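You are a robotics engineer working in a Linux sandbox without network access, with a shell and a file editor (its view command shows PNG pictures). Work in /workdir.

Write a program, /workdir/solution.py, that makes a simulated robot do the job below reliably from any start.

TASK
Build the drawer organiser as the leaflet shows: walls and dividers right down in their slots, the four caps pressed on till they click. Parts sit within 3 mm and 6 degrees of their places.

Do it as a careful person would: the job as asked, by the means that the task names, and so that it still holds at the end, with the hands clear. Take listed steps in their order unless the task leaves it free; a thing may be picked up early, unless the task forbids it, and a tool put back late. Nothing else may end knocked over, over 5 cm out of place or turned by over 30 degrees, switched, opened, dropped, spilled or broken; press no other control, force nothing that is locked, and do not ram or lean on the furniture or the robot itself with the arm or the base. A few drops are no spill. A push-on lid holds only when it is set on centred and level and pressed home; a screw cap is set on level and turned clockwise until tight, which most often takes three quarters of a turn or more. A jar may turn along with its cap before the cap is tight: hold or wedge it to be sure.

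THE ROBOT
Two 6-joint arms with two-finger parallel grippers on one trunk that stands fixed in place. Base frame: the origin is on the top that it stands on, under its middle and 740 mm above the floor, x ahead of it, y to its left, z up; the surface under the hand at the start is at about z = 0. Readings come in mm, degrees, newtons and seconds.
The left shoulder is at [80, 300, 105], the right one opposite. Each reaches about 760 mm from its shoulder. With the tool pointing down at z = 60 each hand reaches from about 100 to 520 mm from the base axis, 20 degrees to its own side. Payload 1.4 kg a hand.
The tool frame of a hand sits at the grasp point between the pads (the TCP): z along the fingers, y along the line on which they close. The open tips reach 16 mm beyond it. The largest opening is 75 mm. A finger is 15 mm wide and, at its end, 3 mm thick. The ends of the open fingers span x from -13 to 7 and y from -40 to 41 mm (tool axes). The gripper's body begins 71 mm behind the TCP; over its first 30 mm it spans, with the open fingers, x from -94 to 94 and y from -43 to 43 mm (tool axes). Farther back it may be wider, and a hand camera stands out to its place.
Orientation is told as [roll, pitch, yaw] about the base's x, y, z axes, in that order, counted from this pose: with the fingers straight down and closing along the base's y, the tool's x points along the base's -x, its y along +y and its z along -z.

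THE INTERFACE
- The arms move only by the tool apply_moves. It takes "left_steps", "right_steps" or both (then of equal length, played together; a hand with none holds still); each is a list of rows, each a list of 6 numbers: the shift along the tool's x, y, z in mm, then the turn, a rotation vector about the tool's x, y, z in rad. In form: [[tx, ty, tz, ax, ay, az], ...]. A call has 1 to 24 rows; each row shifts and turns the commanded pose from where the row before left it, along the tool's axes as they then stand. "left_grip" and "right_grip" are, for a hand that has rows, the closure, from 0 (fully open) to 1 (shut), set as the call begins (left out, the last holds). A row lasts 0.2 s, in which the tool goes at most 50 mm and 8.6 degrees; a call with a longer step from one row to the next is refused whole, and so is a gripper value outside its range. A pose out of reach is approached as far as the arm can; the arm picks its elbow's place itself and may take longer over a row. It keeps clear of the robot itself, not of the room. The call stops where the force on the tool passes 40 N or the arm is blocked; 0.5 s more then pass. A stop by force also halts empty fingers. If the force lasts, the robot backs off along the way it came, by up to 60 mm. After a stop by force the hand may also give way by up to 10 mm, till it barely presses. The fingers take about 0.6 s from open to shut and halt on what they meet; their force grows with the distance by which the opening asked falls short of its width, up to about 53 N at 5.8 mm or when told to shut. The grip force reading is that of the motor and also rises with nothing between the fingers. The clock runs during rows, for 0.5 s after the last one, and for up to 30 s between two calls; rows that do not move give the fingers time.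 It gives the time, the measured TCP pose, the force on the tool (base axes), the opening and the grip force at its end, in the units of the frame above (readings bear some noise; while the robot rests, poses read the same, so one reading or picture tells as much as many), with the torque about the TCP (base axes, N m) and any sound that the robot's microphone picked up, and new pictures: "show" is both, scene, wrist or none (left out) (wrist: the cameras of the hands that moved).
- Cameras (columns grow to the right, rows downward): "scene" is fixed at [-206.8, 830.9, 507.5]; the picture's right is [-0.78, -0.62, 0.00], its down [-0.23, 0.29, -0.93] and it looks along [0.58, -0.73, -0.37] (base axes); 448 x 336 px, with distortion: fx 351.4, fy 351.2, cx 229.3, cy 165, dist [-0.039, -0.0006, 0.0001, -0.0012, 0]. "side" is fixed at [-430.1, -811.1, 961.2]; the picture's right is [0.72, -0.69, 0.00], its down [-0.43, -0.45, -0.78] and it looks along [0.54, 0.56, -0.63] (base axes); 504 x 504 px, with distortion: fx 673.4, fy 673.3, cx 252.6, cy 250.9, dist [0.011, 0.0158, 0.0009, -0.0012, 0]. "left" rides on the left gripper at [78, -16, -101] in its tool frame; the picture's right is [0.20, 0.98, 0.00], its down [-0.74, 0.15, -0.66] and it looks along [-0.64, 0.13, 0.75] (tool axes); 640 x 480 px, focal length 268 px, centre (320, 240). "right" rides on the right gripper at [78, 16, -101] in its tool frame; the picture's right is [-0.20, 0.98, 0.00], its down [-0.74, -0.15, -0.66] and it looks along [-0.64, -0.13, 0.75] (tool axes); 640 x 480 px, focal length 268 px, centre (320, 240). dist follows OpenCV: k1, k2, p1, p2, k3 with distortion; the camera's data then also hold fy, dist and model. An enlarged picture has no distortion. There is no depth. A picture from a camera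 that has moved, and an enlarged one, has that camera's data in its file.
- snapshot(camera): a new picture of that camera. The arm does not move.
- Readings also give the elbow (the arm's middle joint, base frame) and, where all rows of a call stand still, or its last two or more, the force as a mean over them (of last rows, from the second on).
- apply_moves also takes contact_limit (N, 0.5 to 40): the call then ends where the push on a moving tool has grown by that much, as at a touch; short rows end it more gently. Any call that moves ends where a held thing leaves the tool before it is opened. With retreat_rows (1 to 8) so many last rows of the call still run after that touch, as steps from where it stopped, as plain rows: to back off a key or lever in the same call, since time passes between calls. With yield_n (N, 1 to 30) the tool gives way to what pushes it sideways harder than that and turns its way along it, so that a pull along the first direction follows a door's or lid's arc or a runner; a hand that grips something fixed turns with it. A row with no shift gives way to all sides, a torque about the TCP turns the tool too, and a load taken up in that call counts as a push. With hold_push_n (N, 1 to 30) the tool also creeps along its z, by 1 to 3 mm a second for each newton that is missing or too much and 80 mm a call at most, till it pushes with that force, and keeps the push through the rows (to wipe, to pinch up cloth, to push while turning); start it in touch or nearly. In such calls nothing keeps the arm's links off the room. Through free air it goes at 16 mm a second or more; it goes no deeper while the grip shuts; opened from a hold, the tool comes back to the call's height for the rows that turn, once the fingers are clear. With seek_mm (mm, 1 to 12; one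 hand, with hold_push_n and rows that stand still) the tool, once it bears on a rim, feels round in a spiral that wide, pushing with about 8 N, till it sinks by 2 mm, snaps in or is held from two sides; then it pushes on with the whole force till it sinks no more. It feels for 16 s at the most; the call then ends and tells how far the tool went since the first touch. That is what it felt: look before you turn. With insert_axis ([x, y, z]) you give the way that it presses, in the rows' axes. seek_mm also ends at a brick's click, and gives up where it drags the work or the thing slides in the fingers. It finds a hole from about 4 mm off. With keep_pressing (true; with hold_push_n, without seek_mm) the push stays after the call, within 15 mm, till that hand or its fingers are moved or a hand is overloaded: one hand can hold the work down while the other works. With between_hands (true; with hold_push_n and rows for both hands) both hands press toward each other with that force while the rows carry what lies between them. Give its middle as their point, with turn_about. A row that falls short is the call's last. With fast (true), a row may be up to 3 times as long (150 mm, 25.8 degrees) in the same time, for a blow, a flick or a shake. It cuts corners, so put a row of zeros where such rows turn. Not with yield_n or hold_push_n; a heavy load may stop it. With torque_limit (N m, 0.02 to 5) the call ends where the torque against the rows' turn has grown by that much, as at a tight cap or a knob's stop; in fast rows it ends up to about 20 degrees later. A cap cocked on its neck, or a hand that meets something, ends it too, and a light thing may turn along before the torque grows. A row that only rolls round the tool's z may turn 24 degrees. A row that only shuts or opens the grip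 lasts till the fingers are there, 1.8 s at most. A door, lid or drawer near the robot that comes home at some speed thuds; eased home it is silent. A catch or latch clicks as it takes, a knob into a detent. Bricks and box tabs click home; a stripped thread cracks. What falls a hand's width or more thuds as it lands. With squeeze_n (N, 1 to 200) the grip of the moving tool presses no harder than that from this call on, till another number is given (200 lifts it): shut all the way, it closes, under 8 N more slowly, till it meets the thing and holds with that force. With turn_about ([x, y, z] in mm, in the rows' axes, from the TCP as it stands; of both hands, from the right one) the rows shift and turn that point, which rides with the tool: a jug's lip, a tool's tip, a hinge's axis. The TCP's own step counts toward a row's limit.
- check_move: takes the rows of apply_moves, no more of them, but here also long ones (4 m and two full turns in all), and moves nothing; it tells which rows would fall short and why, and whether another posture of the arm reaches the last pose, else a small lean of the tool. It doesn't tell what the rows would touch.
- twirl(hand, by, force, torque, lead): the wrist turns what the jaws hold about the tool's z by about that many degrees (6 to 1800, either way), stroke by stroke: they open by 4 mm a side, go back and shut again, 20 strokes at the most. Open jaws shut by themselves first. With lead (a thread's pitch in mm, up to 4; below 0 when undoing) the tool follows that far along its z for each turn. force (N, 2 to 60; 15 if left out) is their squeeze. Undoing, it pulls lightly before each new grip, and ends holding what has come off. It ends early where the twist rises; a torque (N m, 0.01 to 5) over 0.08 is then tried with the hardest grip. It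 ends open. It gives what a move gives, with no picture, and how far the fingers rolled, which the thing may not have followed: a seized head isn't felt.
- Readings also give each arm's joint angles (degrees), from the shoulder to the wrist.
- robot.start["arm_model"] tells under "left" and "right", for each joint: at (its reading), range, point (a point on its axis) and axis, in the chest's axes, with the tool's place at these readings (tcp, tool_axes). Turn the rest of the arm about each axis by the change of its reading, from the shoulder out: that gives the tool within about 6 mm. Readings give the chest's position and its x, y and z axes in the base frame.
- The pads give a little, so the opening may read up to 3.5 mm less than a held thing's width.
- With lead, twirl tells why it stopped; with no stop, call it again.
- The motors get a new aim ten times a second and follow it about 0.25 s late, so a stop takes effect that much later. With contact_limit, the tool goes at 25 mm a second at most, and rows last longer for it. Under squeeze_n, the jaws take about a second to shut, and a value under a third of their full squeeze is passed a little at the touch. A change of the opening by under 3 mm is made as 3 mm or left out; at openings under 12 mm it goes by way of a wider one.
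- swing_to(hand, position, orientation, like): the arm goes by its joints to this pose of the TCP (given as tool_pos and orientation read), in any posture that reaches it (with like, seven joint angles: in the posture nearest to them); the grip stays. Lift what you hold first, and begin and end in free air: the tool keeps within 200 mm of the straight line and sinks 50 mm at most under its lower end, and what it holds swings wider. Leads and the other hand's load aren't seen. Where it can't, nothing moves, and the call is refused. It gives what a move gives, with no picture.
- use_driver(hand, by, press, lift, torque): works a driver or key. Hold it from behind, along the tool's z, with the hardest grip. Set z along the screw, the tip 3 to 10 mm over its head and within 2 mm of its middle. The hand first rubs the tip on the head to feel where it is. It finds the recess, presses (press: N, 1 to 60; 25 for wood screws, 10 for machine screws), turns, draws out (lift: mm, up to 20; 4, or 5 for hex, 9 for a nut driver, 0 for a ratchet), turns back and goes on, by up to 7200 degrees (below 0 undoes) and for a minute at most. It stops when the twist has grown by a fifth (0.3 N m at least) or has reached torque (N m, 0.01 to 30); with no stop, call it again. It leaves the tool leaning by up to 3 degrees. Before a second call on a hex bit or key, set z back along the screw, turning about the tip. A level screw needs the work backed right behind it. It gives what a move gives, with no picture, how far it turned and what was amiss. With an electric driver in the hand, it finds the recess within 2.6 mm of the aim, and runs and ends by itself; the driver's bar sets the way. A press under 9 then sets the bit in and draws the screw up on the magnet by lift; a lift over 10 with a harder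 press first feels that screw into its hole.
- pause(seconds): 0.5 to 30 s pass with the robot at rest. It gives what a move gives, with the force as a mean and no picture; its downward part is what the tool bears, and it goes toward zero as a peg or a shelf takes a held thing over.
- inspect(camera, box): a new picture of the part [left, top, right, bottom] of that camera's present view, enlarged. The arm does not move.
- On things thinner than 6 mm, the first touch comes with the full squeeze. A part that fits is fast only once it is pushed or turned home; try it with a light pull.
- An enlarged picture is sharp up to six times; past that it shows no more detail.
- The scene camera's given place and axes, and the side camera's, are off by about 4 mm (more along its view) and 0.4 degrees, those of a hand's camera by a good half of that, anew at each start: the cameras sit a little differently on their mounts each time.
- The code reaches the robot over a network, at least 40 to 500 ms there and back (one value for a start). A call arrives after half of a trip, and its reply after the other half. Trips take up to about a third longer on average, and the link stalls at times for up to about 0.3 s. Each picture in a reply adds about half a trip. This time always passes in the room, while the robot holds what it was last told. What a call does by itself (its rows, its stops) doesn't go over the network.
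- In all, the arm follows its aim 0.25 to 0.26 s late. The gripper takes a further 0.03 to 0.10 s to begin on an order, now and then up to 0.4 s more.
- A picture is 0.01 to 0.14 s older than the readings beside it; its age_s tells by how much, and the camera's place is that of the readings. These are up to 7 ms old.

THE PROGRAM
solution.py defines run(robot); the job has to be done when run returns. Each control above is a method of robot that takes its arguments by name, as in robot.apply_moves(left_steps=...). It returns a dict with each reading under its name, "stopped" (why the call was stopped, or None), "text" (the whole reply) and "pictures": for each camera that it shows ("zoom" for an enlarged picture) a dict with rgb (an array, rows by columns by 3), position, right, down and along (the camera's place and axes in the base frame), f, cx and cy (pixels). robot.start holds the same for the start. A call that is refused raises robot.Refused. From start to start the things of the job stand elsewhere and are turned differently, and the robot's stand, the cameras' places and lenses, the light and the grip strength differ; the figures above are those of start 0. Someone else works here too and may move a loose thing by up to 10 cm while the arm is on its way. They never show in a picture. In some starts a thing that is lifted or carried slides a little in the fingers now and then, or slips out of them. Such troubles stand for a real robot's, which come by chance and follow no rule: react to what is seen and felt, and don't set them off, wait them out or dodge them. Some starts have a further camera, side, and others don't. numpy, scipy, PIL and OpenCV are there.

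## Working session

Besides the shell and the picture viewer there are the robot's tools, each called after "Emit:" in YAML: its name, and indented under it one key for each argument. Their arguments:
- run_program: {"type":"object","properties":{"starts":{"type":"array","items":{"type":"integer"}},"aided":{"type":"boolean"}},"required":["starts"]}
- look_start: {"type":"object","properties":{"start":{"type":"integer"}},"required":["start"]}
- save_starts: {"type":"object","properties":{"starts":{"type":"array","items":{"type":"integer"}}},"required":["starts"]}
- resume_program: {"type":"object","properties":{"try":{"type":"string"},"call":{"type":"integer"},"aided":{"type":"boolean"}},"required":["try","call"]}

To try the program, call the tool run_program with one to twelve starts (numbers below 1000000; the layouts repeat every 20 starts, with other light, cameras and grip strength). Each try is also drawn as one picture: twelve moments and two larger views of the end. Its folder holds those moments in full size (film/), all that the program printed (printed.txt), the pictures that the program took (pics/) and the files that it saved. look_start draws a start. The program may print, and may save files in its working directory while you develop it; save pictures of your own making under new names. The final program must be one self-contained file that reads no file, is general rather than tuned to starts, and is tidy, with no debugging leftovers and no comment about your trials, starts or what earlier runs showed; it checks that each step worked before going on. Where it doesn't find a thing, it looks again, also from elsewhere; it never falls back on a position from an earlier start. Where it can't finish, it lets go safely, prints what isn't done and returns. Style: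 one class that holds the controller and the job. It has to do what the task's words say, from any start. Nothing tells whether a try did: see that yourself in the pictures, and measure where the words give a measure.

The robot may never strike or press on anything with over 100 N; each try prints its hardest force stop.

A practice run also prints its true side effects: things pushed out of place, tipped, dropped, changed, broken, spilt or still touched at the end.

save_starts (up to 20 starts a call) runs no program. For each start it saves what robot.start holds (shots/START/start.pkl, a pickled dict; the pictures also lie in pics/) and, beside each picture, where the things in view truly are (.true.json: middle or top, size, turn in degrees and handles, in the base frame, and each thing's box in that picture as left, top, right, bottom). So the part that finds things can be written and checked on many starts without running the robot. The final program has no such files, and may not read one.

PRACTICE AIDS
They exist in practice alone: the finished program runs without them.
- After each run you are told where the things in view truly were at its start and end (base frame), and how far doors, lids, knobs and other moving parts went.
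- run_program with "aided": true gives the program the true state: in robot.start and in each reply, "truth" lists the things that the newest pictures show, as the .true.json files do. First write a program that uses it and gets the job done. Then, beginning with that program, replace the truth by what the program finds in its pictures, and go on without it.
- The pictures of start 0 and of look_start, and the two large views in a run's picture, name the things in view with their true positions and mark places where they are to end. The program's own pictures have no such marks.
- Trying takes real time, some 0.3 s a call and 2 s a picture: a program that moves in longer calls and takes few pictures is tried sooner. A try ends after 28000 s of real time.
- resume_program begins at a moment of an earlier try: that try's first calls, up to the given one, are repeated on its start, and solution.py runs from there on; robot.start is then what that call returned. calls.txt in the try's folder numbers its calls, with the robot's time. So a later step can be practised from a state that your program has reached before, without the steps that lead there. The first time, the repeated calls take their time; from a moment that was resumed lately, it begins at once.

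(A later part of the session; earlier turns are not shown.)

```bash
cd /workdir; mkdir -p dev; cat > dev/summ.py <<'E'
import json,pickle
for s in range(20):
    t=json.load(open(f'shots/{s}/pics/000_scene.true.json'))
    st=pickle.load(open(f'shots/{s}/start.pkl','rb'))
    print('---',s,list(st['pictures'].keys()), st['left_tool_pos'],st['right_tool_pos'],st['chest position'], st['pictures']['scene']['position'],st['pictures']['scene']['rgb'].shape, st['pictures']['scene']['f'])
    for th in t['things']:
        print('   ',th['name'],th['centre'],th['size'],th['yaw'],th['tilt'],th['foot_top_z'])
E
python3 dev/summ.py | head -190
```

```text
--- 0 ['scene', 'right', 'left', 'side'] [399.4, 296.3, 103.6] [400.4, -296.4, 115.7] [0.0, -0.1, 104.9] [-206.8  830.9  507.5] (336, 448, 3) 351.4
    organiser bottom [310.0, -68.0, 6.0] [270.0, 200.0, 12.0] -1.0 0 [0.0, 12.0]
    corner post [377.0, 328.0, 41.0] [24.0, 24.0, 64.0] -166.0 0 [9.0, 73.0]
    corner post [435.0, 96.0, 32.0] [24.0, 24.0, 64.0] 102.0 0 [0.0, 64.0]
    corner post [405.0, 224.0, 41.0] [24.0, 24.0, 64.0] -90.0 0 [10.0, 73.0]
    corner post [375.0, 130.0, 41.0] [24.0, 24.0, 64.0] -27.0 0 [9.0, 73.0]
    long organiser wall [248.0, 255.0, 37.0] [233.0, 6.0, 55.0] -90.0 0 [9.0, 64.0]
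    short organiser wall [353.0, -248.0, 37.0] [163.0, 6.0, 55.0] -11.0 0 [9.0, 64.0]
    long organiser wall [294.0, 255.0, 37.0] [233.0, 6.0, 55.0] -90.0 0 [9.0, 64.0]
    short organiser wall [344.0, -295.0, 37.0] [163.0, 6.0, 55.0] -11.0 0 [9.0, 64.0]
    long divider [340.0, 255.0, 37.0] [252.0, 6.0, 55.0] -90.0 0 [9.0, 64.0]
    cross divider [335.0, -342.0, 37.0] [182.0, 6.0, 55.0] -11.0 0 [9.0, 64.0]
    cross divider [326.0, -389.0, 37.0] [182.0, 6.0, 55.0] -11.0 0 [9.0, 64.0]
    cross divider [317.0, -436.0, 37.0] [182.0, 6.0, 55.0] -11.0 0 [9.0, 64.0]
    post cap [438.0, 359.0, 18.0] [24.0, 24.0, 17.0] 39.0 0 [9.0, 26.0]
    post cap [470.0, 286.0, 19.0] [24.0, 24.0, 17.0] -90.0 0 [10.0, 27.0]
    post cap [470.0, 224.0, 19.0] [24.0, 24.0, 17.0] -90.0 0 [10.0, 27.0]
--- 1 ['scene', 'right', 'left', 'side'] [398.3, 296.0, 112.3] [398.2, -296.1, 119.1] [-0.1, -0.1, 104.9] [-212.  1283.4  593.3] (336, 448, 3) 437.5
    organiser bottom [351.0, 23.0, 6.0] [270.0, 200.0, 12.0] -177.0 0 [0.0, 12.0]
    corner post [405.0, 448.0, 41.0] [24.0, 24.0, 64.0] -90.0 0 [10.0, 73.0]
    corner post [390.0, 201.0, 32.0] [24.0, 24.0, 64.0] -43.0 0 [0.0, 64.0]
    corner post [405.0, 324.0, 41.0] [24.0, 24.0, 64.0] -90.0 0 [10.0, 73.0]
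    corner post [405.0, 262.0, 41.0] [24.0, 24.0, 64.0] -90.0 0 [10.0, 73.0]
    long organiser wall [248.0, 355.0, 37.0] [233.0, 6.0, 55.0] -90.0 0 [9.0, 64.0]
    short organiser wall [335.0, -160.0, 37.0] [163.0, 6.0, 55.0] 0.0 0 [9.0, 64.0]
    long organiser wall [294.0, 355.0, 37.0] [233.0, 6.0, 55.0] -90.0 0 [9.0, 64.0]
    short organiser wall [335.0, -208.0, 37.0] [163.0, 6.0, 55.0] 0.0 0 [9.0, 64.0]
    long divider [340.0, 355.0, 37.0] [252.0, 6.0, 55.0] -90.0 0 [9.0, 64.0]
    cross divider [335.0, -256.0, 37.0] [182.0, 6.0, 55.0] 0.0 0 [9.0, 64.0]
    cross divider [334.0, -304.0, 37.0] [182.0, 6.0, 55.0] 0.0 0 [9.0, 64.0]
    cross divider [334.0, -352.0, 37.0] [182.0, 6.0, 55.0] 0.0 0 [9.0, 64.0]
    post cap [496.0, 455.0, 18.0] [24.0, 24.0, 17.0] -170.0 4 [8.0, 27.0]
    post cap [431.0, 376.0, 18.0] [24.0, 24.0, 17.0] 86.0 0 [9.0, 26.0]
    post cap [470.0, 324.0, 19.0] [24.0, 24.0, 17.0] -90.0 0 [10.0, 27.0]
--- 2 ['scene', 'right', 'left', 'side'] [397.3, 296.1, 112.0] [398.2, -296.4, 119.0] [-0.1, -0.1, 105.0] [-233.4 1271.1  656.7] (336, 448, 3) 437.5
    organiser bottom [325.0, 47.0, 6.0] [270.0, 200.0, 12.0] 91.0 0 [0.0, 12.0]
    corner post [405.0, 448.0, 41.0] [24.0, 24.0, 64.0] -90.0 0 [10.0, 73.0]
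    corner post [470.0, 234.0, 41.0] [24.0, 24.0, 64.0] -148.0 2 [9.0, 74.0]
    corner post [369.0, 308.0, 38.0] [24.0, 24.0, 64.0] -5.0 38 [4.0, 72.0]
    corner post [384.0, 166.0, 24.0] [24.0, 24.0, 64.0] 30.0 90 [12.0, 36.0]
    long organiser wall [248.0, 355.0, 37.0] [233.0, 6.0, 55.0] -90.0 0 [9.0, 64.0]
    short organiser wall [283.0, -167.0, 37.0] [163.0, 6.0, 55.0] 4.0 0 [9.0, 64.0]
    long organiser wall [294.0, 355.0, 37.0] [233.0, 6.0, 55.0] -90.0 0 [9.0, 64.0]
    short organiser wall [286.0, -214.0, 37.0] [163.0, 6.0, 55.0] 4.0 0 [9.0, 64.0]
    long divider [338.0, 355.0, 37.0] [252.0, 6.0, 55.0] -90.0 5 [9.0, 64.0]
    cross divider [289.0, -262.0, 37.0] [182.0, 6.0, 55.0] 4.0 0 [9.0, 64.0]
    cross divider [293.0, -310.0, 37.0] [182.0, 6.0, 55.0] 4.0 0 [9.0, 64.0]
    cross divider [296.0, -358.0, 37.0] [182.0, 6.0, 55.0] 4.0 0 [9.0, 64.0]
    post cap [470.0, 448.0, 19.0] [24.0, 24.0, 17.0] -90.0 0 [10.0, 27.0]
    post cap [446.0, 361.0, 17.0] [24.0, 24.0, 17.0] 33.0 42 [3.0, 32.0]
    post cap [494.0, 306.0, 17.0] [24.0, 24.0, 17.0] 55.0 42 [3.0, 32.0]
--- 3 ['scene', 'right', 'left', 'side'] [397.6, 296.6, 112.7] [398.8, -296.8, 119.0] [0.1, -0.0, 105.1] [-237.1  851.4  387. ] (336, 448, 3) 347.0
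    organiser bottom [360.0, -50.0, 6.0] [270.0, 200.0, 12.0] -90.0 0 [0.0, 12.0]
    corner post [398.0, 350.0, 41.0] [24.0, 24.0, 64.0] -93.0 0 [10.0, 73.0]
    corner post [524.0, 85.0, 32.0] [24.0, 24.0, 64.0] -73.0 0 [0.0, 64.0]
    corner post [392.0, 226.0, 41.0] [24.0, 24.0, 64.0] -93.0 0 [10.0, 73.0]
    corner post [389.0, 164.0, 41.0] [24.0, 24.0, 64.0] -93.0 0 [10.0, 73.0]
    long organiser wall [237.0, 265.0, 37.0] [233.0, 6.0, 55.0] -93.0 0 [9.0, 64.0]
    short organiser wall [322.0, -244.0, 37.0] [163.0, 6.0, 55.0] -7.0 0 [9.0, 64.0]
    long organiser wall [283.0, 263.0, 37.0] [233.0, 6.0, 55.0] -93.0 0 [9.0, 64.0]
    short organiser wall [316.0, -292.0, 37.0] [163.0, 6.0, 55.0] -7.0 0 [9.0, 64.0]
    long divider [329.0, 260.0, 37.0] [252.0, 6.0, 55.0] -93.0 0 [9.0, 64.0]
    cross divider [310.0, -339.0, 37.0] [182.0, 6.0, 55.0] -7.0 0 [9.0, 64.0]
    cross divider [304.0, -387.0, 37.0] [182.0, 6.0, 55.0] -7.0 0 [9.0, 64.0]
    cross divider [298.0, -435.0, 37.0] [182.0, 6.0, 55.0] -7.0 0 [9.0, 64.0]
    post cap [463.0, 347.0, 19.0] [24.0, 24.0, 17.0] -93.0 0 [10.0, 27.0]
    post cap [434.0, 277.0, 18.0] [24.0, 24.0, 17.0] -80.0 4 [8.0, 27.0]
    post cap [481.0, 227.0, 17.0] [24.0, 24.0, 17.0] 2.0 42 [3.0, 32.0]
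--- 4 ['scene', 'right', 'left', 'side'] [398.3, 296.7, 109.9] [399.9, -296.8, 116.6] [-0.1, -0.1, 105.1] [1019.6 -634.7  520.3] (336, 448, 3) 354.7
    organiser bottom [371.0, -158.0, 6.0] [270.0, 200.0, 12.0] -1.0 0 [0.0, 12.0]
    corner post [355.0, 248.0, 41.0] [24.0, 24.0, 64.0] -90.0 0 [10.0, 73.0]
    corner post [355.0, 186.0, 41.0] [24.0, 24.0, 64.0] -90.0 0 [10.0, 73.0]
    corner post [393.0, 7.0, 18.0] [24.0, 24.0, 64.0] 29.0 100 [0.0, 37.0]
    corner post [319.0, 56.0, 37.0] [24.0, 24.0, 64.0] 90.0 38 [5.0, 70.0]
    long organiser wall [198.0, 155.0, 37.0] [233.0, 6.0, 55.0] -90.0 0 [9.0, 64.0]
    short organiser wall [239.0, -365.0, 37.0] [163.0, 6.0, 55.0] 5.0 0 [9.0, 64.0]
    long organiser wall [244.0, 155.0, 37.0] [233.0, 6.0, 55.0] -90.0 0 [9.0, 64.0]
    short organiser wall [243.0, -412.0, 37.0] [163.0, 6.0, 55.0] 5.0 0 [9.0, 64.0]
    long divider [288.0, 155.0, 37.0] [252.0, 6.0, 55.0] -90.0 5 [9.0, 64.0]
    cross divider [247.0, -460.0, 37.0] [182.0, 6.0, 55.0] 5.0 0 [9.0, 64.0]
    cross divider [250.0, -508.0, 37.0] [182.0, 6.0, 55.0] 5.0 0 [9.0, 64.0]
    cross divider [254.0, -556.0, 37.0] [182.0, 6.0, 55.0] 5.0 0 [9.0, 64.0]
    post cap [451.0, 240.0, 18.0] [24.0, 24.0, 17.0] 85.0 0 [9.0, 26.0]
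    post cap [420.0, 186.0, 19.0] [24.0, 24.0, 17.0] -90.0 0 [10.0, 27.0]
    post cap [383.0, 136.0, 18.0] [24.0, 24.0, 17.0] 122.0 4 [8.0, 27.0]
--- 5 ['scene', 'right', 'left', 'side'] [397.4, 296.3, 112.5] [398.1, -296.1, 119.4] [-0.2, -0.2, 105.0] [-251.6 -674.2  342.8] (336, 448, 3) 416.3
    organiser bottom [393.0, 20.0, 6.0] [270.0, 200.0, 12.0] -176.0 0 [0.0, 12.0]
    corner post [405.0, 448.0, 41.0] [24.0, 24.0, 64.0] -90.0 0 [10.0, 73.0]
    corner post [405.0, 386.0, 41.0] [24.0, 24.0, 64.0] -90.0 0 [10.0, 73.0]
    corner post [443.0, 232.0, 41.0] [24.0, 24.0, 64.0] 159.0 0 [9.0, 73.0]
    corner post [438.0, 280.0, 41.0] [24.0, 24.0, 64.0] -21.0 0 [9.0, 73.0]
    long organiser wall [248.0, 355.0, 37.0] [233.0, 6.0, 55.0] -90.0 0 [9.0, 64.0]
    short organiser wall [341.0, -155.0, 37.0] [163.0, 6.0, 55.0] 4.0 0 [9.0, 64.0]
    long organiser wall [294.0, 355.0, 37.0] [233.0, 6.0, 55.0] -90.0 0 [9.0, 64.0]
    short organiser wall [344.0, -203.0, 37.0] [163.0, 6.0, 55.0] 4.0 0 [9.0, 64.0]
    long divider [340.0, 355.0, 37.0] [252.0, 6.0, 55.0] -90.0 0 [9.0, 64.0]
    cross divider [347.0, -251.0, 37.0] [182.0, 6.0, 55.0] 4.0 0 [9.0, 64.0]
    cross divider [351.0, -298.0, 37.0] [182.0, 6.0, 55.0] 4.0 0 [9.0, 64.0]
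    cross divider [354.0, -346.0, 37.0] [182.0, 6.0, 55.0] 4.0 0 [9.0, 64.0]
    post cap [470.0, 448.0, 19.0] [24.0, 24.0, 17.0] -90.0 0 [10.0, 27.0]
    post cap [501.0, 386.0, 18.0] [24.0, 24.0, 17.0] 59.0 0 [9.0, 26.0]
    post cap [527.0, 277.0, 15.0] [24.0, 24.0, 17.0] 97.0 121 [0.0, 29.0]
--- 6 ['scene', 'right', 'left', 'side'] [396.8, 296.5, 112.0] [398.2, -296.2, 119.1] [0.2, 0.1, 105.1] [ -233.4 -1291.7   386.1] (336, 448, 3) 437.5
    organiser bottom [355.0, -167.0, 6.0] [270.0, 200.0, 12.0] 3.0 0 [0.0, 12.0]
    corner post [405.0, 248.0, 41.0] [24.0, 24.0, 64.0] -90.0 0 [10.0, 73.0]
    corner post [405.0, 186.0, 41.0] [24.0, 24.0, 64.0] -90.0 0 [10.0, 73.0]
    corner post [365.0, 93.0, 21.0] [24.0, 24.0, 64.0] 18.0 90 [9.0, 33.0]
    corner post [455.0, -7.0, 12.0] [24.0, 24.0, 64.0] 60.0 90 [0.0, 24.0]
    long organiser wall [248.0, 155.0, 37.0] [233.0, 6.0, 55.0] -90.0 0 [9.0, 64.0]
    short organiser wall [282.0, -345.0, 37.0] [163.0, 6.0, 55.0] 10.0 0 [9.0, 64.0]
    long organiser wall [294.0, 155.0, 37.0] [233.0, 6.0, 55.0] -90.0 0 [9.0, 64.0]
    short organiser wall [290.0, -392.0, 37.0] [163.0, 6.0, 55.0] 10.0 0 [9.0, 64.0]
    long divider [340.0, 155.0, 37.0] [252.0, 6.0, 55.0] -90.0 0 [9.0, 64.0]
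    cross divider [298.0, -440.0, 37.0] [182.0, 6.0, 55.0] 10.0 0 [9.0, 64.0]
    cross divider [307.0, -487.0, 37.0] [182.0, 6.0, 55.0] 10.0 0 [9.0, 64.0]
    cross divider [315.0, -534.0, 37.0] [182.0, 6.0, 55.0] 10.0 0 [9.0, 64.0]
    post cap [470.0, 248.0, 19.0] [24.0, 24.0, 17.0] -90.0 0 [10.0, 27.0]
    post cap [433.0, 146.0, 17.0] [24.0, 24.0, 17.0] -8.0 42 [3.0, 32.0]
    post cap [470.0, 124.0, 19.0] [24.0, 24.0, 17.0] -90.0 0 [10.0, 27.0]
--- 7 ['scene', 'right', 'left', 'side'] [398.1, 296.1, 110.0] [398.7, -296.4, 116.6] [-0.0, -0.1, 105.1] [-470.8 1082.6  724.1] (336, 448, 3) 437.5
    organiser bottom [440.0, 56.0, 6.0] [270.0, 200.0, 12.0] 89.0 0 [0.0, 12.0]
    corner post [405.0, 448.0, 41.0] [24.0, 24.0, 64.0] -90.0 0 [10.0, 73.0]
    corner post [405.0, 386.0, 41.0] [24.0, 24.0, 64.0] -90.0 0 [10.0, 73.0]
    corner post [405.0, 324.0, 41.0] [24.0, 24.0, 64.0] -90.0 0 [10.0, 73.0]
    corner post [405.0, 262.0, 41.0] [24.0, 24.0, 64.0] -90.0 0 [10.0, 73.0]
    long organiser wall [248.0, 355.0, 37.0] [233.0, 6.0, 55.0] -90.0 0 [9.0, 64.0]
    short organiser wall [333.0, -158.0, 37.0] [163.0, 6.0, 55.0] 12.0 0 [9.0, 64.0]
    long organiser wall [294.0, 355.0, 37.0] [233.0, 6.0, 55.0] -90.0 0 [9.0, 64.0]
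    short organiser wall [343.0, -205.0, 37.0] [163.0, 6.0, 55.0] 12.0 0 [9.0, 64.0]
    long divider [340.0, 355.0, 37.0] [252.0, 6.0, 55.0] -90.0 0 [9.0, 64.0]
    cross divider [352.0, -252.0, 37.0] [182.0, 6.0, 55.0] 12.0 0 [9.0, 64.0]
    cross divider [362.0, -299.0, 37.0] [182.0, 6.0, 55.0] 12.0 0 [9.0, 64.0]
    cross divider [372.0, -346.0, 37.0] [182.0, 6.0, 55.0] 12.0 0 [9.0, 64.0]
    post cap [451.0, 465.0, 18.0] [24.0, 24.0, 17.0] 60.0 7 [8.0, 28.0]
    post cap [500.0, 370.0, 18.0] [24.0, 24.0, 17.0] -62.0 0 [9.0, 26.0]
    post cap [470.0, 324.0, 19.0] [24.0, 24.0, 17.0] -90.0 0 [10.0, 27.0]
--- 8 ['scene', 'right', 'left', 'side'] [397.5, 296.3, 113.1] [397.8, -296.7, 119.8] [-0.1, -0.2, 105.1] [-114.7  848.7  509.2] (336, 448, 3) 357.4
    organiser bottom [374.0, -148.0, 6.0] [270.0, 200.0, 12.0] -172.0 0 [0.0, 12.0]
    corner post [405.0, 298.0, 41.0] [24.0, 24.0, 64.0] -90.0 0 [10.0, 73.0]
    corner post [535.0, 49.0, 32.0] [24.0, 24.0, 64.0] 177.0 0 [0.0, 64.0]
    corner post [372.0, 183.0, 41.0] [24.0, 24.0, 64.0] 11.0 0 [9.0, 73.0]
    corner post [377.0, 127.0, 41.0] [24.0, 24.0, 64.0] 93.0 0 [9.0, 73.0]
    long organiser wall [248.0, 205.0, 37.0] [233.0, 6.0, 55.0] -90.0 0 [9.0, 64.0]
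    short organiser wall [294.0, -315.0, 37.0] [163.0, 6.0, 55.0] -4.0 0 [9.0, 64.0]
    long organiser wall [294.0, 205.0, 37.0] [233.0, 6.0, 55.0] -90.0 0 [9.0, 64.0]
    short organiser wall [291.0, -363.0, 37.0] [163.0, 6.0, 55.0] -4.0 0 [9.0, 64.0]
    long divider [340.0, 205.0, 37.0] [252.0, 6.0, 55.0] -90.0 0 [9.0, 64.0]
    cross divider [288.0, -410.0, 37.0] [182.0, 6.0, 55.0] -4.0 0 [9.0, 64.0]
    cross divider [285.0, -458.0, 37.0] [182.0, 6.0, 55.0] -4.0 0 [9.0, 64.0]
    cross divider [282.0, -506.0, 37.0] [182.0, 6.0, 55.0] -4.0 0 [9.0, 64.0]
    post cap [502.0, 299.0, 18.0] [24.0, 24.0, 17.0] 73.0 0 [9.0, 26.0]
    post cap [431.0, 241.0, 17.0] [24.0, 24.0, 17.0] 69.0 42 [3.0, 32.0]
    post cap [470.0, 174.0, 19.0] [24.0, 24.0, 17.0] -90.0 0 [10.0, 27.0]
--- 9 ['scene', 'right', 'left', 'side'] [398.7, 296.2, 111.2] [398.4, -296.8, 119.1] [-0.1, 0.0, 104.8] [-331.9  748.5  431.7] (336, 448, 3) 392.5
    organiser bottom [325.0, -61.0, 6.0] [270.0, 200.0, 12.0] -92.0 0 [0.0, 12.0]
    corner post [372.0, 363.0, 41.0] [24.0, 24.0, 64.0] 8.0 0 [9.0, 73.0]
    corner post [405.0, 286.0, 41.0] [24.0, 24.0, 64.0] -90.0 0 [10.0, 73.0]
    corner post [405.0, 224.0, 41.0] [24.0, 24.0, 64.0] -90.0 0 [10.0, 73.0]
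    corner post [462.0, 67.0, 12.0] [24.0, 24.0, 64.0] 39.0 90 [0.0, 24.0]
    long organiser wall [248.0, 255.0, 37.0] [233.0, 6.0, 55.0] -90.0 0 [9.0, 64.0]
    short organiser wall [338.0, -267.0, 37.0] [163.0, 6.0, 55.0] -6.0 0 [9.0, 64.0]
    long organiser wall [294.0, 255.0, 37.0] [233.0, 6.0, 55.0] -90.0 0 [9.0, 64.0]
    short organiser wall [332.0, -315.0, 37.0] [163.0, 6.0, 55.0] -6.0 0 [9.0, 64.0]
    long divider [340.0, 255.0, 37.0] [252.0, 6.0, 55.0] -90.0 0 [9.0, 64.0]
    cross divider [327.0, -363.0, 37.0] [182.0, 6.0, 55.0] -6.0 0 [9.0, 64.0]
    cross divider [322.0, -411.0, 37.0] [182.0, 6.0, 55.0] -6.0 0 [9.0, 64.0]
    cross divider [317.0, -458.0, 37.0] [182.0, 6.0, 55.0] -6.0 0 [9.0, 64.0]
    post cap [470.0, 348.0, 19.0] [24.0, 24.0, 17.0] -90.0 0 [10.0, 27.0]
    post cap [470.0, 286.0, 19.0] [24.0, 24.0, 17.0] -90.0 0 [10.0, 27.0]
    post cap [470.0, 224.0, 19.0] [24.0, 24.0, 17.0] -90.0 0 [10.0, 27.0]
--- 10 ['scene', 'right', 'left', 'side'] [397.4, 296.1, 113.0] [398.5, -296.2, 119.0] [-0.2, 0.0, 105.1] [-332.1 -681.   588.9] (336, 448, 3) 400.2
    organiser bottom [334.0, -109.0, 6.0] [270.0, 200.0, 12.0] -169.0 0 [0.0, 12.0]
    corner post [369.0, 274.0, 21.0] [24.0, 24.0, 64.0] -28.0 90 [9.0, 33.0]
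    corner post [430.0, 31.0, 19.0] [24.0, 24.0, 64.0] -79.0 76 [-2.0, 40.0]
    corner post [405.0, 174.0, 41.0] [24.0, 24.0, 64.0] -90.0 0 [10.0, 73.0]
    corner post [382.0, 81.0, 41.0] [24.0, 24.0, 64.0] 82.0 0 [9.0, 73.0]
    long organiser wall [248.0, 205.0, 37.0] [233.0, 6.0, 55.0] -90.0 0 [9.0, 64.0]
    short organiser wall [325.0, -311.0, 37.0] [163.0, 6.0, 55.0] 0.0 0 [9.0, 64.0]
    long organiser wall [294.0, 205.0, 37.0] [233.0, 6.0, 55.0] -90.0 0 [9.0, 64.0]
    short organiser wall [325.0, -359.0, 37.0] [163.0, 6.0, 55.0] 0.0 0 [9.0, 64.0]
    long divider [338.0, 205.0, 37.0] [252.0, 6.0, 55.0] -90.0 5 [9.0, 64.0]
    cross divider [325.0, -407.0, 37.0] [182.0, 6.0, 55.0] 0.0 0 [9.0, 64.0]
    cross divider [326.0, -455.0, 37.0] [182.0, 6.0, 55.0] 0.0 0 [9.0, 64.0]
    cross divider [326.0, -503.0, 37.0] [182.0, 6.0, 55.0] 0.0 0 [9.0, 64.0]
    post cap [524.0, 273.0, 9.0] [24.0, 24.0, 17.0] -179.0 180 [0.0, 17.0]
    post cap [382.0, 235.0, 17.0] [24.0, 24.0, 17.0] -31.0 42 [3.0, 32.0]
    post cap [470.0, 174.0, 19.0] [24.0, 24.0, 17.0] -90.0 0 [10.0, 27.0]
--- 11 ['scene', 'right', 'left', 'side'] [398.7, 296.7, 110.7] [398.6, -296.9, 119.0] [0.1, 0.0, 105.0] [-553.3 -853.1  668.7] (336, 448, 3) 437.5
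    organiser bottom [322.0, -5.0, 6.0] [270.0, 200.0, 12.0] 83.0 0 [0.0, 12.0]
    corner post [405.0, 398.0, 41.0] [24.0, 24.0, 64.0] -90.0 0 [10.0, 73.0]Traceback (most recent call last):
  File "/workdir/dev/summ.py", line 7, in <module>
    print('   ',th['name'],th['centre'],th['size'],th['yaw'],th['tilt'],th['foot_top_z'])
    ~~~~~^^^^^^^^^^^^^^^^^^^^^^^^^^^^^^^^^^^^^^^^^^^^^^^^^^^^^^^^^^^^^^^^^^^^^^^^^^^^^^^^
BrokenPipeError: [Errno 32] Broken pipe
```

```bash
cd /workdir; cat > dev/mont.py <<'E'
import sys,cv2,numpy as np
def mont(files,out,cols,size=None):
    ims=[cv2.imread(f) for f in files]
    if size is None: size=(max(i.shape[1] for i in ims if i is not None),max(i.shape[0] for i in ims if i is not None))
    o=[]
    for f,i in zip(files,ims):
        c=np.zeros((size[1],size[0],3),np.uint8)
        if i is not None:
            k=min(size[0]/i.shape[1],size[1]/i.shape[0]); i=cv2.resize(i,None,fx=k,fy=k,interpolation=cv2.INTER_AREA if k<1 else cv2.INTER_CUBIC)
            c[:i.shape[0],:i.shape[1]]=i[:size[1],:size[0]]
        cv2.putText(c,f[-28:],(3,12),0,0.4,(0,255,255),1)
        o.append(c)
    while len(o)%cols:o.append(np.zeros_like(o[0]))
    cv2.imwrite(out,np.vstack([np.hstack(o[i:i+cols]) for i in range(0,len(o),cols)]))
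if __name__=='__main__':
    mont(sys.argv[3:],sys.argv[1],int(sys.argv[2]))
E
python3 dev/mont.py dev/m.png 4 shots/{0,1,2,3,4,5,6,7,8,9,10,11}/pics/000_scene.png
```

```text
(no output)
```

View /workdir/dev/m.png

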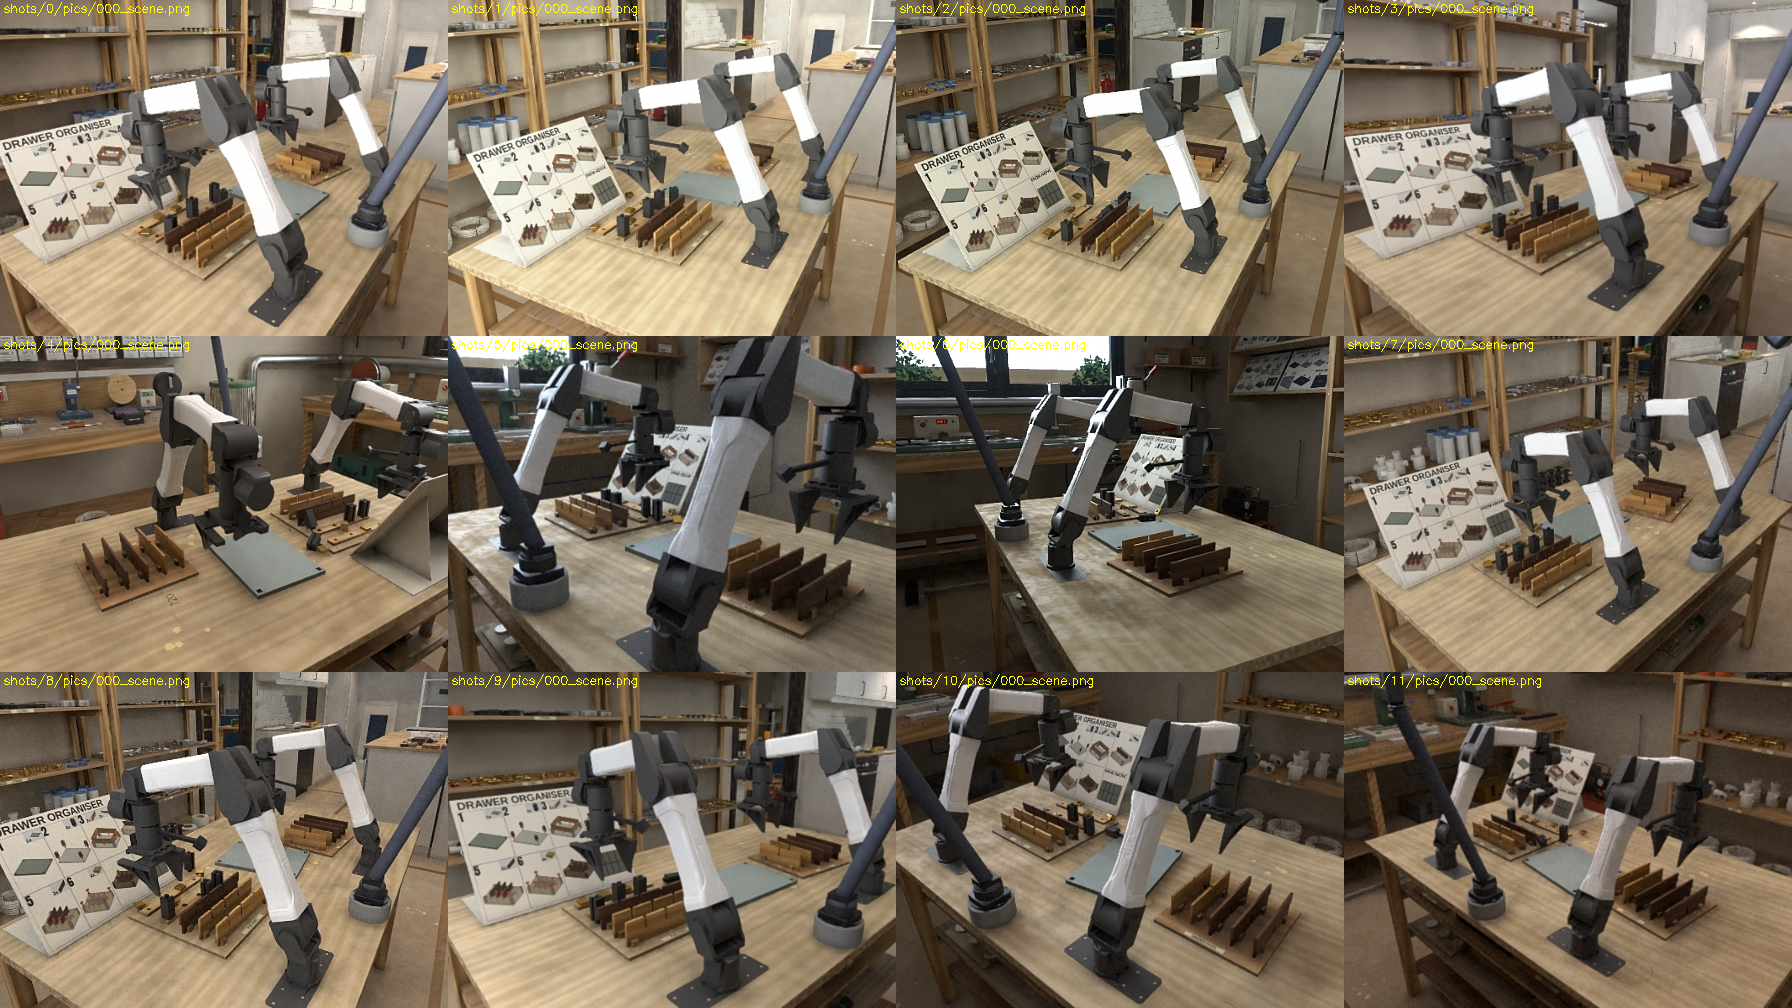

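```bash
cd /workdir; python3 dev/summ.py | tail -n +188 | grep -v -e "cross div" ; python3 dev/mont.py dev/m.png 3 shots/{1,2,3,4,5,6}/pics/000_left.png
```

```text
--- 11 ['scene', 'right', 'left', 'side'] [398.7, 296.7, 110.7] [398.6, -296.9, 119.0] [0.1, 0.0, 105.0] [-553.3 -853.1  668.7] (336, 448, 3) 437.5
    organiser bottom [322.0, -5.0, 6.0] [270.0, 200.0, 12.0] 83.0 0 [0.0, 12.0]
    corner post [405.0, 398.0, 41.0] [24.0, 24.0, 64.0] -90.0 0 [10.0, 73.0]
    corner post [443.0, 154.0, 32.0] [24.0, 24.0, 64.0] -71.0 0 [0.0, 64.0]
    corner post [369.0, 247.0, 25.0] [24.0, 24.0, 64.0] -25.0 90 [9.0, 41.0]
    corner post [371.0, 191.0, 21.0] [24.0, 24.0, 64.0] -22.0 90 [9.0, 33.0]
    long organiser wall [248.0, 305.0, 37.0] [233.0, 6.0, 55.0] -90.0 0 [9.0, 64.0]
    short organiser wall [349.0, -213.0, 37.0] [163.0, 6.0, 55.0] -5.0 0 [9.0, 64.0]
    long organiser wall [294.0, 305.0, 37.0] [233.0, 6.0, 55.0] -90.0 0 [9.0, 64.0]
    short organiser wall [345.0, -261.0, 37.0] [163.0, 6.0, 55.0] -5.0 0 [9.0, 64.0]
    long divider [338.0, 305.0, 37.0] [252.0, 6.0, 55.0] -90.0 5 [9.0, 64.0]
    post cap [470.0, 398.0, 19.0] [24.0, 24.0, 17.0] -90.0 0 [10.0, 27.0]
    post cap [470.0, 336.0, 19.0] [24.0, 24.0, 17.0] -90.0 0 [10.0, 27.0]
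    post cap [497.0, 259.0, 18.0] [24.0, 24.0, 17.0] 69.0 4 [8.0, 27.0]
--- 12 ['scene', 'right', 'left', 'side'] [399.8, 297.0, 111.0] [398.3, -296.7, 117.9] [-0.0, -0.1, 104.9] [-271.7  903.5  467.5] (336, 448, 3) 395.7
    organiser bottom [281.0, -25.0, 6.0] [270.0, 200.0, 12.0] -173.0 0 [0.0, 12.0]
    corner post [315.0, 336.0, 41.0] [24.0, 24.0, 64.0] -30.0 0 [9.0, 73.0]
    corner post [379.0, 334.0, 33.0] [24.0, 24.0, 64.0] -86.0 72 [12.0, 54.0]
    corner post [349.0, 274.0, 41.0] [24.0, 24.0, 64.0] -87.0 0 [10.0, 73.0]
    corner post [352.0, 212.0, 41.0] [24.0, 24.0, 64.0] -87.0 0 [10.0, 73.0]
    long organiser wall [191.0, 297.0, 37.0] [233.0, 6.0, 55.0] -87.0 0 [9.0, 64.0]
    short organiser wall [265.0, -203.0, 37.0] [163.0, 6.0, 55.0] 1.0 0 [9.0, 64.0]
    long organiser wall [237.0, 300.0, 37.0] [233.0, 6.0, 55.0] -87.0 0 [9.0, 64.0]
    short organiser wall [266.0, -251.0, 37.0] [163.0, 6.0, 55.0] 1.0 0 [9.0, 64.0]
    long divider [283.0, 302.0, 37.0] [252.0, 6.0, 55.0] -87.0 0 [9.0, 64.0]
    post cap [435.0, 393.0, 18.0] [24.0, 24.0, 17.0] 96.0 0 [9.0, 26.0]
    post cap [411.0, 339.0, 19.0] [24.0, 24.0, 17.0] -89.0 0 [10.0, 27.0]
    post cap [414.0, 278.0, 19.0] [24.0, 24.0, 17.0] -87.0 0 [10.0, 27.0]
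--- 13 ['scene', 'right', 'left', 'side'] [393.3, 296.5, 110.9] [398.4, -296.5, 116.8] [0.2, 0.0, 105.1] [-335.7  795.5  457.1] (336, 448, 3) 391.9
    organiser bottom [400.0, 18.0, 6.0] [270.0, 200.0, 12.0] 10.0 0 [0.0, 12.0]
    corner post [361.0, 406.0, 41.0] [24.0, 24.0, 64.0] -95.0 0 [10.0, 73.0]
    corner post [355.0, 344.0, 41.0] [24.0, 24.0, 64.0] -95.0 0 [10.0, 73.0]
    corner post [350.0, 282.0, 41.0] [24.0, 24.0, 64.0] -95.0 0 [10.0, 73.0]
    corner post [368.0, 231.0, 41.0] [24.0, 24.0, 64.0] -120.0 2 [9.0, 74.0]
    long organiser wall [196.0, 327.0, 37.0] [233.0, 6.0, 55.0] -95.0 0 [9.0, 64.0]
    short organiser wall [293.0, -213.0, 37.0] [163.0, 6.0, 55.0] 0.0 0 [9.0, 64.0]
    long organiser wall [242.0, 323.0, 37.0] [233.0, 6.0, 55.0] -95.0 0 [9.0, 64.0]
    short organiser wall [294.0, -261.0, 37.0] [163.0, 6.0, 55.0] 0.0 0 [9.0, 64.0]
    long divider [288.0, 319.0, 37.0] [252.0, 6.0, 55.0] -95.0 0 [9.0, 64.0]
    post cap [401.0, 404.0, 18.0] [24.0, 24.0, 17.0] 66.0 4 [8.0, 27.0]
    post cap [420.0, 338.0, 19.0] [24.0, 24.0, 17.0] -95.0 0 [10.0, 27.0]
    post cap [414.0, 277.0, 19.0] [24.0, 24.0, 17.0] -95.0 0 [10.0, 27.0]
--- 14 ['scene', 'right', 'left', 'side'] [398.5, 296.8, 116.8] [394.7, -296.5, 123.8] [-0.0, -0.0, 104.8] [-195.3  727.   470.2] (336, 448, 3) 339.1
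    organiser bottom [427.0, -179.0, 6.0] [270.0, 200.0, 12.0] 0.0 0 [0.0, 12.0]
    corner post [405.0, 248.0, 41.0] [24.0, 24.0, 64.0] -90.0 0 [10.0, 73.0]
    corner post [571.0, 19.0, 32.0] [24.0, 24.0, 64.0] 106.0 0 [0.0, 64.0]
    corner post [405.0, 124.0, 41.0] [24.0, 24.0, 64.0] -90.0 0 [10.0, 73.0]
    corner post [369.0, 48.0, 37.0] [24.0, 24.0, 64.0] -1.0 38 [4.0, 70.0]
    long organiser wall [248.0, 155.0, 37.0] [233.0, 6.0, 55.0] -90.0 0 [9.0, 64.0]
    short organiser wall [262.0, -355.0, 37.0] [163.0, 6.0, 55.0] 11.0 0 [9.0, 64.0]
    long organiser wall [294.0, 155.0, 37.0] [233.0, 6.0, 55.0] -90.0 0 [9.0, 64.0]
    short organiser wall [271.0, -402.0, 37.0] [163.0, 6.0, 55.0] 11.0 0 [9.0, 64.0]
    long divider [338.0, 155.0, 37.0] [252.0, 6.0, 55.0] -90.0 5 [9.0, 64.0]
    post cap [470.0, 248.0, 19.0] [24.0, 24.0, 17.0] -90.0 0 [10.0, 27.0]
    post cap [470.0, 186.0, 19.0] [24.0, 24.0, 17.0] -90.0 0 [10.0, 27.0]
    post cap [470.0, 124.0, 19.0] [24.0, 24.0, 17.0] -90.0 0 [10.0, 27.0]
--- 15 ['scene', 'right', 'left', 'side'] [398.0, 296.6, 122.8] [395.1, -296.5, 124.3] [-0.1, -0.0, 105.0] [-292.4  785.5  483.8] (336, 448, 3) 344.0
    organiser bottom [326.0, -23.0, 6.0] [270.0, 200.0, 12.0] 174.0 0 [0.0, 12.0]
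    corner post [405.0, 348.0, 41.0] [24.0, 24.0, 64.0] -90.0 0 [10.0, 73.0]
    corner post [405.0, 286.0, 41.0] [24.0, 24.0, 64.0] -90.0 0 [10.0, 73.0]
    corner post [381.0, 208.0, 41.0] [24.0, 24.0, 64.0] 127.0 2 [9.0, 74.0]
    corner post [442.0, 137.0, 41.0] [24.0, 24.0, 64.0] -105.0 0 [9.0, 73.0]
    long organiser wall [248.0, 255.0, 37.0] [233.0, 6.0, 55.0] -90.0 0 [9.0, 64.0]
    short organiser wall [356.0, -255.0, 37.0] [163.0, 6.0, 55.0] 1.0 0 [9.0, 64.0]
    long organiser wall [294.0, 255.0, 37.0] [233.0, 6.0, 55.0] -90.0 0 [9.0, 64.0]
    short organiser wall [357.0, -303.0, 37.0] [163.0, 6.0, 55.0] 1.0 0 [9.0, 64.0]
    long divider [340.0, 255.0, 37.0] [252.0, 6.0, 55.0] -90.0 0 [9.0, 64.0]
    post cap [470.0, 348.0, 19.0] [24.0, 24.0, 17.0] -90.0 0 [10.0, 27.0]
    post cap [470.0, 286.0, 19.0] [24.0, 24.0, 17.0] -90.0 0 [10.0, 27.0]
    post cap [493.0, 193.0, 17.0] [24.0, 24.0, 17.0] -90.0 42 [3.0, 32.0]
--- 16 ['scene', 'right', 'left', 'side'] [395.2, 296.2, 116.3] [397.9, -296.1, 119.1] [-0.1, 0.2, 104.9] [-350.   810.4  426.4] (336, 448, 3) 385.6
    organiser bottom [339.0, -3.0, 6.0] [270.0, 200.0, 12.0] -84.0 0 [0.0, 12.0]
    corner post [429.0, 404.0, 41.0] [24.0, 24.0, 64.0] 19.0 2 [9.0, 74.0]
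    corner post [405.0, 336.0, 41.0] [24.0, 24.0, 64.0] -90.0 0 [10.0, 73.0]
    corner post [448.0, 140.0, 12.0] [24.0, 24.0, 64.0] 46.0 90 [0.0, 24.0]
    corner post [369.0, 241.0, 21.0] [24.0, 24.0, 64.0] 16.0 90 [9.0, 33.0]
    long organiser wall [248.0, 305.0, 37.0] [233.0, 6.0, 55.0] -90.0 0 [9.0, 64.0]
    short organiser wall [265.0, -206.0, 37.0] [163.0, 6.0, 55.0] 7.0 0 [9.0, 64.0]
    long organiser wall [294.0, 305.0, 37.0] [233.0, 6.0, 55.0] -90.0 0 [9.0, 64.0]
    short organiser wall [270.0, -254.0, 37.0] [163.0, 6.0, 55.0] 7.0 0 [9.0, 64.0]
    long divider [338.0, 305.0, 37.0] [252.0, 6.0, 55.0] -90.0 5 [9.0, 64.0]
    post cap [500.0, 398.0, 18.0] [24.0, 24.0, 17.0] -64.0 0 [9.0, 26.0]
    post cap [503.0, 343.0, 18.0] [24.0, 24.0, 17.0] -54.0 0 [9.0, 26.0]
    post cap [495.0, 203.0, 18.0] [24.0, 24.0, 17.0] -116.0 4 [8.0, 27.0]
--- 17 ['scene', 'right', 'left', 'side'] [397.5, 295.7, 112.2] [398.8, -296.2, 118.7] [-0.0, -0.1, 104.8] [-509.1 1092.4  566.4] (336, 448, 3) 437.5
    organiser bottom [437.0, 53.0, 6.0] [270.0, 200.0, 12.0] 177.0 0 [0.0, 12.0]
    corner post [466.0, 458.0, 30.0] [24.0, 24.0, 64.0] -91.0 90 [18.0, 42.0]
    corner post [516.0, 203.0, 32.0] [24.0, 24.0, 64.0] 68.0 0 [0.0, 64.0]
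    corner post [405.0, 324.0, 41.0] [24.0, 24.0, 64.0] -90.0 0 [10.0, 73.0]
    corner post [371.0, 193.0, 12.0] [24.0, 24.0, 64.0] -56.0 90 [0.0, 24.0]
    long organiser wall [248.0, 355.0, 37.0] [233.0, 6.0, 55.0] -90.0 0 [9.0, 64.0]
    short organiser wall [329.0, -163.0, 37.0] [163.0, 6.0, 55.0] 11.0 0 [9.0, 64.0]
    long organiser wall [294.0, 355.0, 37.0] [233.0, 6.0, 55.0] -90.0 0 [9.0, 64.0]
    short organiser wall [338.0, -211.0, 37.0] [163.0, 6.0, 55.0] 11.0 0 [9.0, 64.0]
    long divider [340.0, 355.0, 37.0] [252.0, 6.0, 55.0] -90.0 0 [9.0, 64.0]
    post cap [378.0, 449.0, 18.0] [24.0, 24.0, 17.0] -76.0 3 [8.0, 27.0]
    post cap [430.0, 395.0, 17.0] [24.0, 24.0, 17.0] 106.0 42 [3.0, 32.0]
    post cap [470.0, 324.0, 19.0] [24.0, 24.0, 17.0] -90.0 0 [10.0, 27.0]
--- 18 ['scene', 'right', 'left', 'side'] [398.1, 296.0, 112.8] [398.0, -296.6, 119.5] [0.0, 0.2, 105.2] [-485.4 1469.9  752.4] (336, 448, 3) 437.5
    organiser bottom [443.0, -26.0, 6.0] [270.0, 200.0, 12.0] -179.0 0 [0.0, 12.0]
    corner post [443.0, 407.0, 41.0] [24.0, 24.0, 64.0] -141.0 3 [9.0, 74.0]
    corner post [514.0, 143.0, 32.0] [24.0, 24.0, 64.0] 84.0 0 [0.0, 64.0]
    corner post [452.0, 153.0, 12.0] [24.0, 24.0, 64.0] 91.0 90 [0.0, 24.0]
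    corner post [379.0, 217.0, 41.0] [24.0, 24.0, 64.0] 92.0 0 [9.0, 73.0]
    long organiser wall [248.0, 305.0, 37.0] [233.0, 6.0, 55.0] -90.0 0 [9.0, 64.0]
    short organiser wall [361.0, -200.0, 37.0] [163.0, 6.0, 55.0] -8.0 0 [9.0, 64.0]
    long organiser wall [294.0, 305.0, 37.0] [233.0, 6.0, 55.0] -90.0 0 [9.0, 64.0]
    short organiser wall [355.0, -247.0, 37.0] [163.0, 6.0, 55.0] -8.0 0 [9.0, 64.0]
    long divider [340.0, 305.0, 37.0] [252.0, 6.0, 55.0] -90.0 0 [9.0, 64.0]
    post cap [493.0, 408.0, 17.0] [24.0, 24.0, 17.0] -2.0 42 [3.0, 32.0]
    post cap [446.0, 341.0, 17.0] [24.0, 24.0, 17.0] 12.0 42 [3.0, 32.0]
    post cap [521.0, 299.0, 14.0] [24.0, 24.0, 17.0] -93.0 138 [0.0, 29.0]
--- 19 ['scene', 'right', 'left', 'side'] [397.8, 296.4, 112.9] [397.8, -296.0, 119.8] [-0.1, 0.1, 104.9] [-328.8  832.9  363.3] (336, 448, 3) 327.5
    organiser bottom [403.0, 51.0, 6.0] [270.0, 200.0, 12.0] 170.0 0 [0.0, 12.0]
    corner post [439.0, 447.0, 33.0] [24.0, 24.0, 64.0] 179.0 72 [12.0, 55.0]
    corner post [593.0, 212.0, 32.0] [24.0, 24.0, 64.0] -44.0 0 [0.0, 64.0]
    corner post [439.0, 241.0, 30.0] [24.0, 24.0, 64.0] 51.0 80 [8.0, 52.0]
    corner post [466.0, 189.0, 12.0] [24.0, 24.0, 64.0] -165.0 90 [0.0, 24.0]
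    long organiser wall [248.0, 355.0, 37.0] [233.0, 6.0, 55.0] -90.0 0 [9.0, 64.0]
    short organiser wall [318.0, -149.0, 37.0] [163.0, 6.0, 55.0] 5.0 0 [9.0, 64.0]
    long organiser wall [294.0, 355.0, 37.0] [233.0, 6.0, 55.0] -90.0 0 [9.0, 64.0]
    short organiser wall [322.0, -197.0, 37.0] [163.0, 6.0, 55.0] 5.0 0 [9.0, 64.0]
    long divider [340.0, 355.0, 37.0] [252.0, 6.0, 55.0] -90.0 0 [9.0, 64.0]
    post cap [471.0, 448.0, 19.0] [24.0, 24.0, 17.0] -91.0 0 [10.0, 27.0]
    post cap [470.0, 386.0, 19.0] [24.0, 24.0, 17.0] -90.0 0 [10.0, 27.0]
    post cap [470.0, 324.0, 19.0] [24.0, 24.0, 17.0] -90.0 0 [10.0, 27.0]
```

View /workdir/dev/m.png

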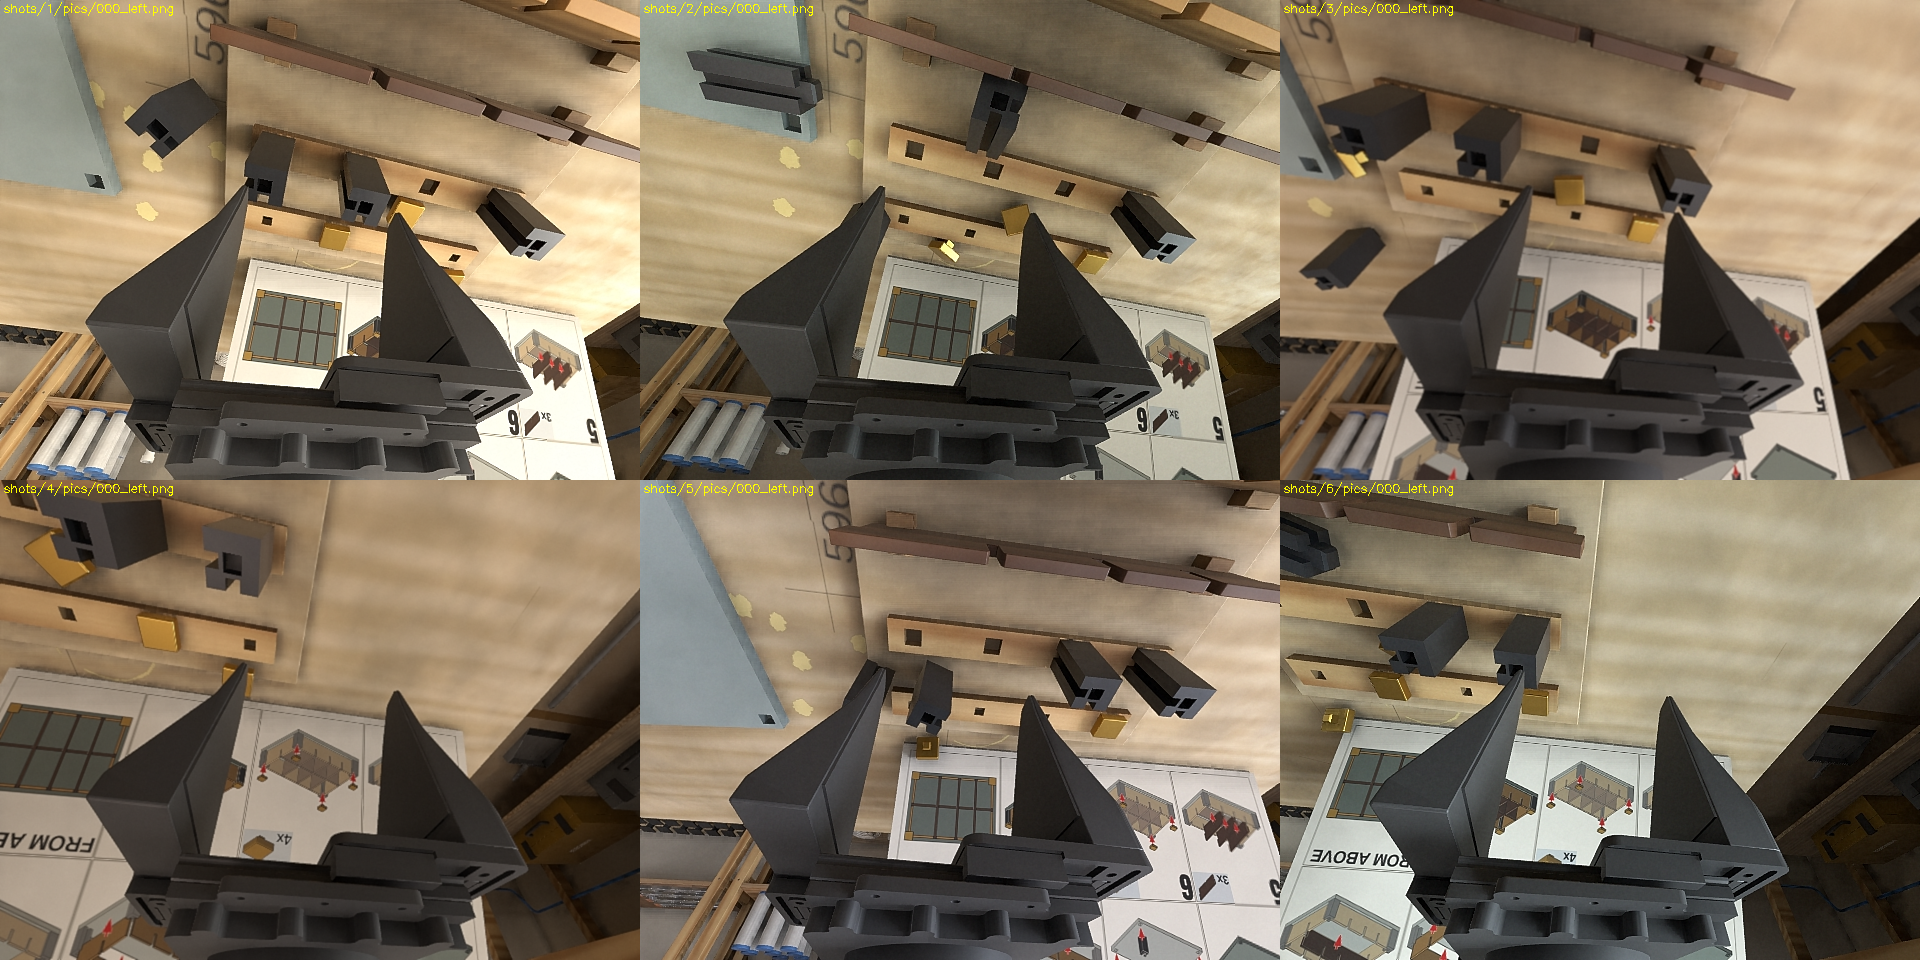

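```bash
cd /workdir; cat > solution.py <<'E'
import numpy as np
def run(robot):
    r=robot.inspect(camera="scene",box=[0,100,190,250]); print(r['text'])
    r=robot.inspect(camera="scene",box=[0,120,85,200])
    r=robot.inspect(camera="scene",box=[60,110,145,190])
    r=robot.inspect(camera="scene",box=[10,170,105,255])
    r=robot.inspect(camera="scene",box=[80,150,175,235])
    print({k:(v if k!='pictures' else {c:{a:(b.shape if a=='rgb' else b) for a,b in p.items()} for c,p in v.items()}) for k,v in r.items()})
    r=robot.inspect(camera="left",box=[100,60,420,300])
    print({k:(v if k!='pictures' else {c:{a:(b.shape if a=='rgb' else b) for a,b in p.items()} for c,p in v.items()}) for k,v in r.items()})
    print(dir(robot))
E
```

```text
(no output)
```

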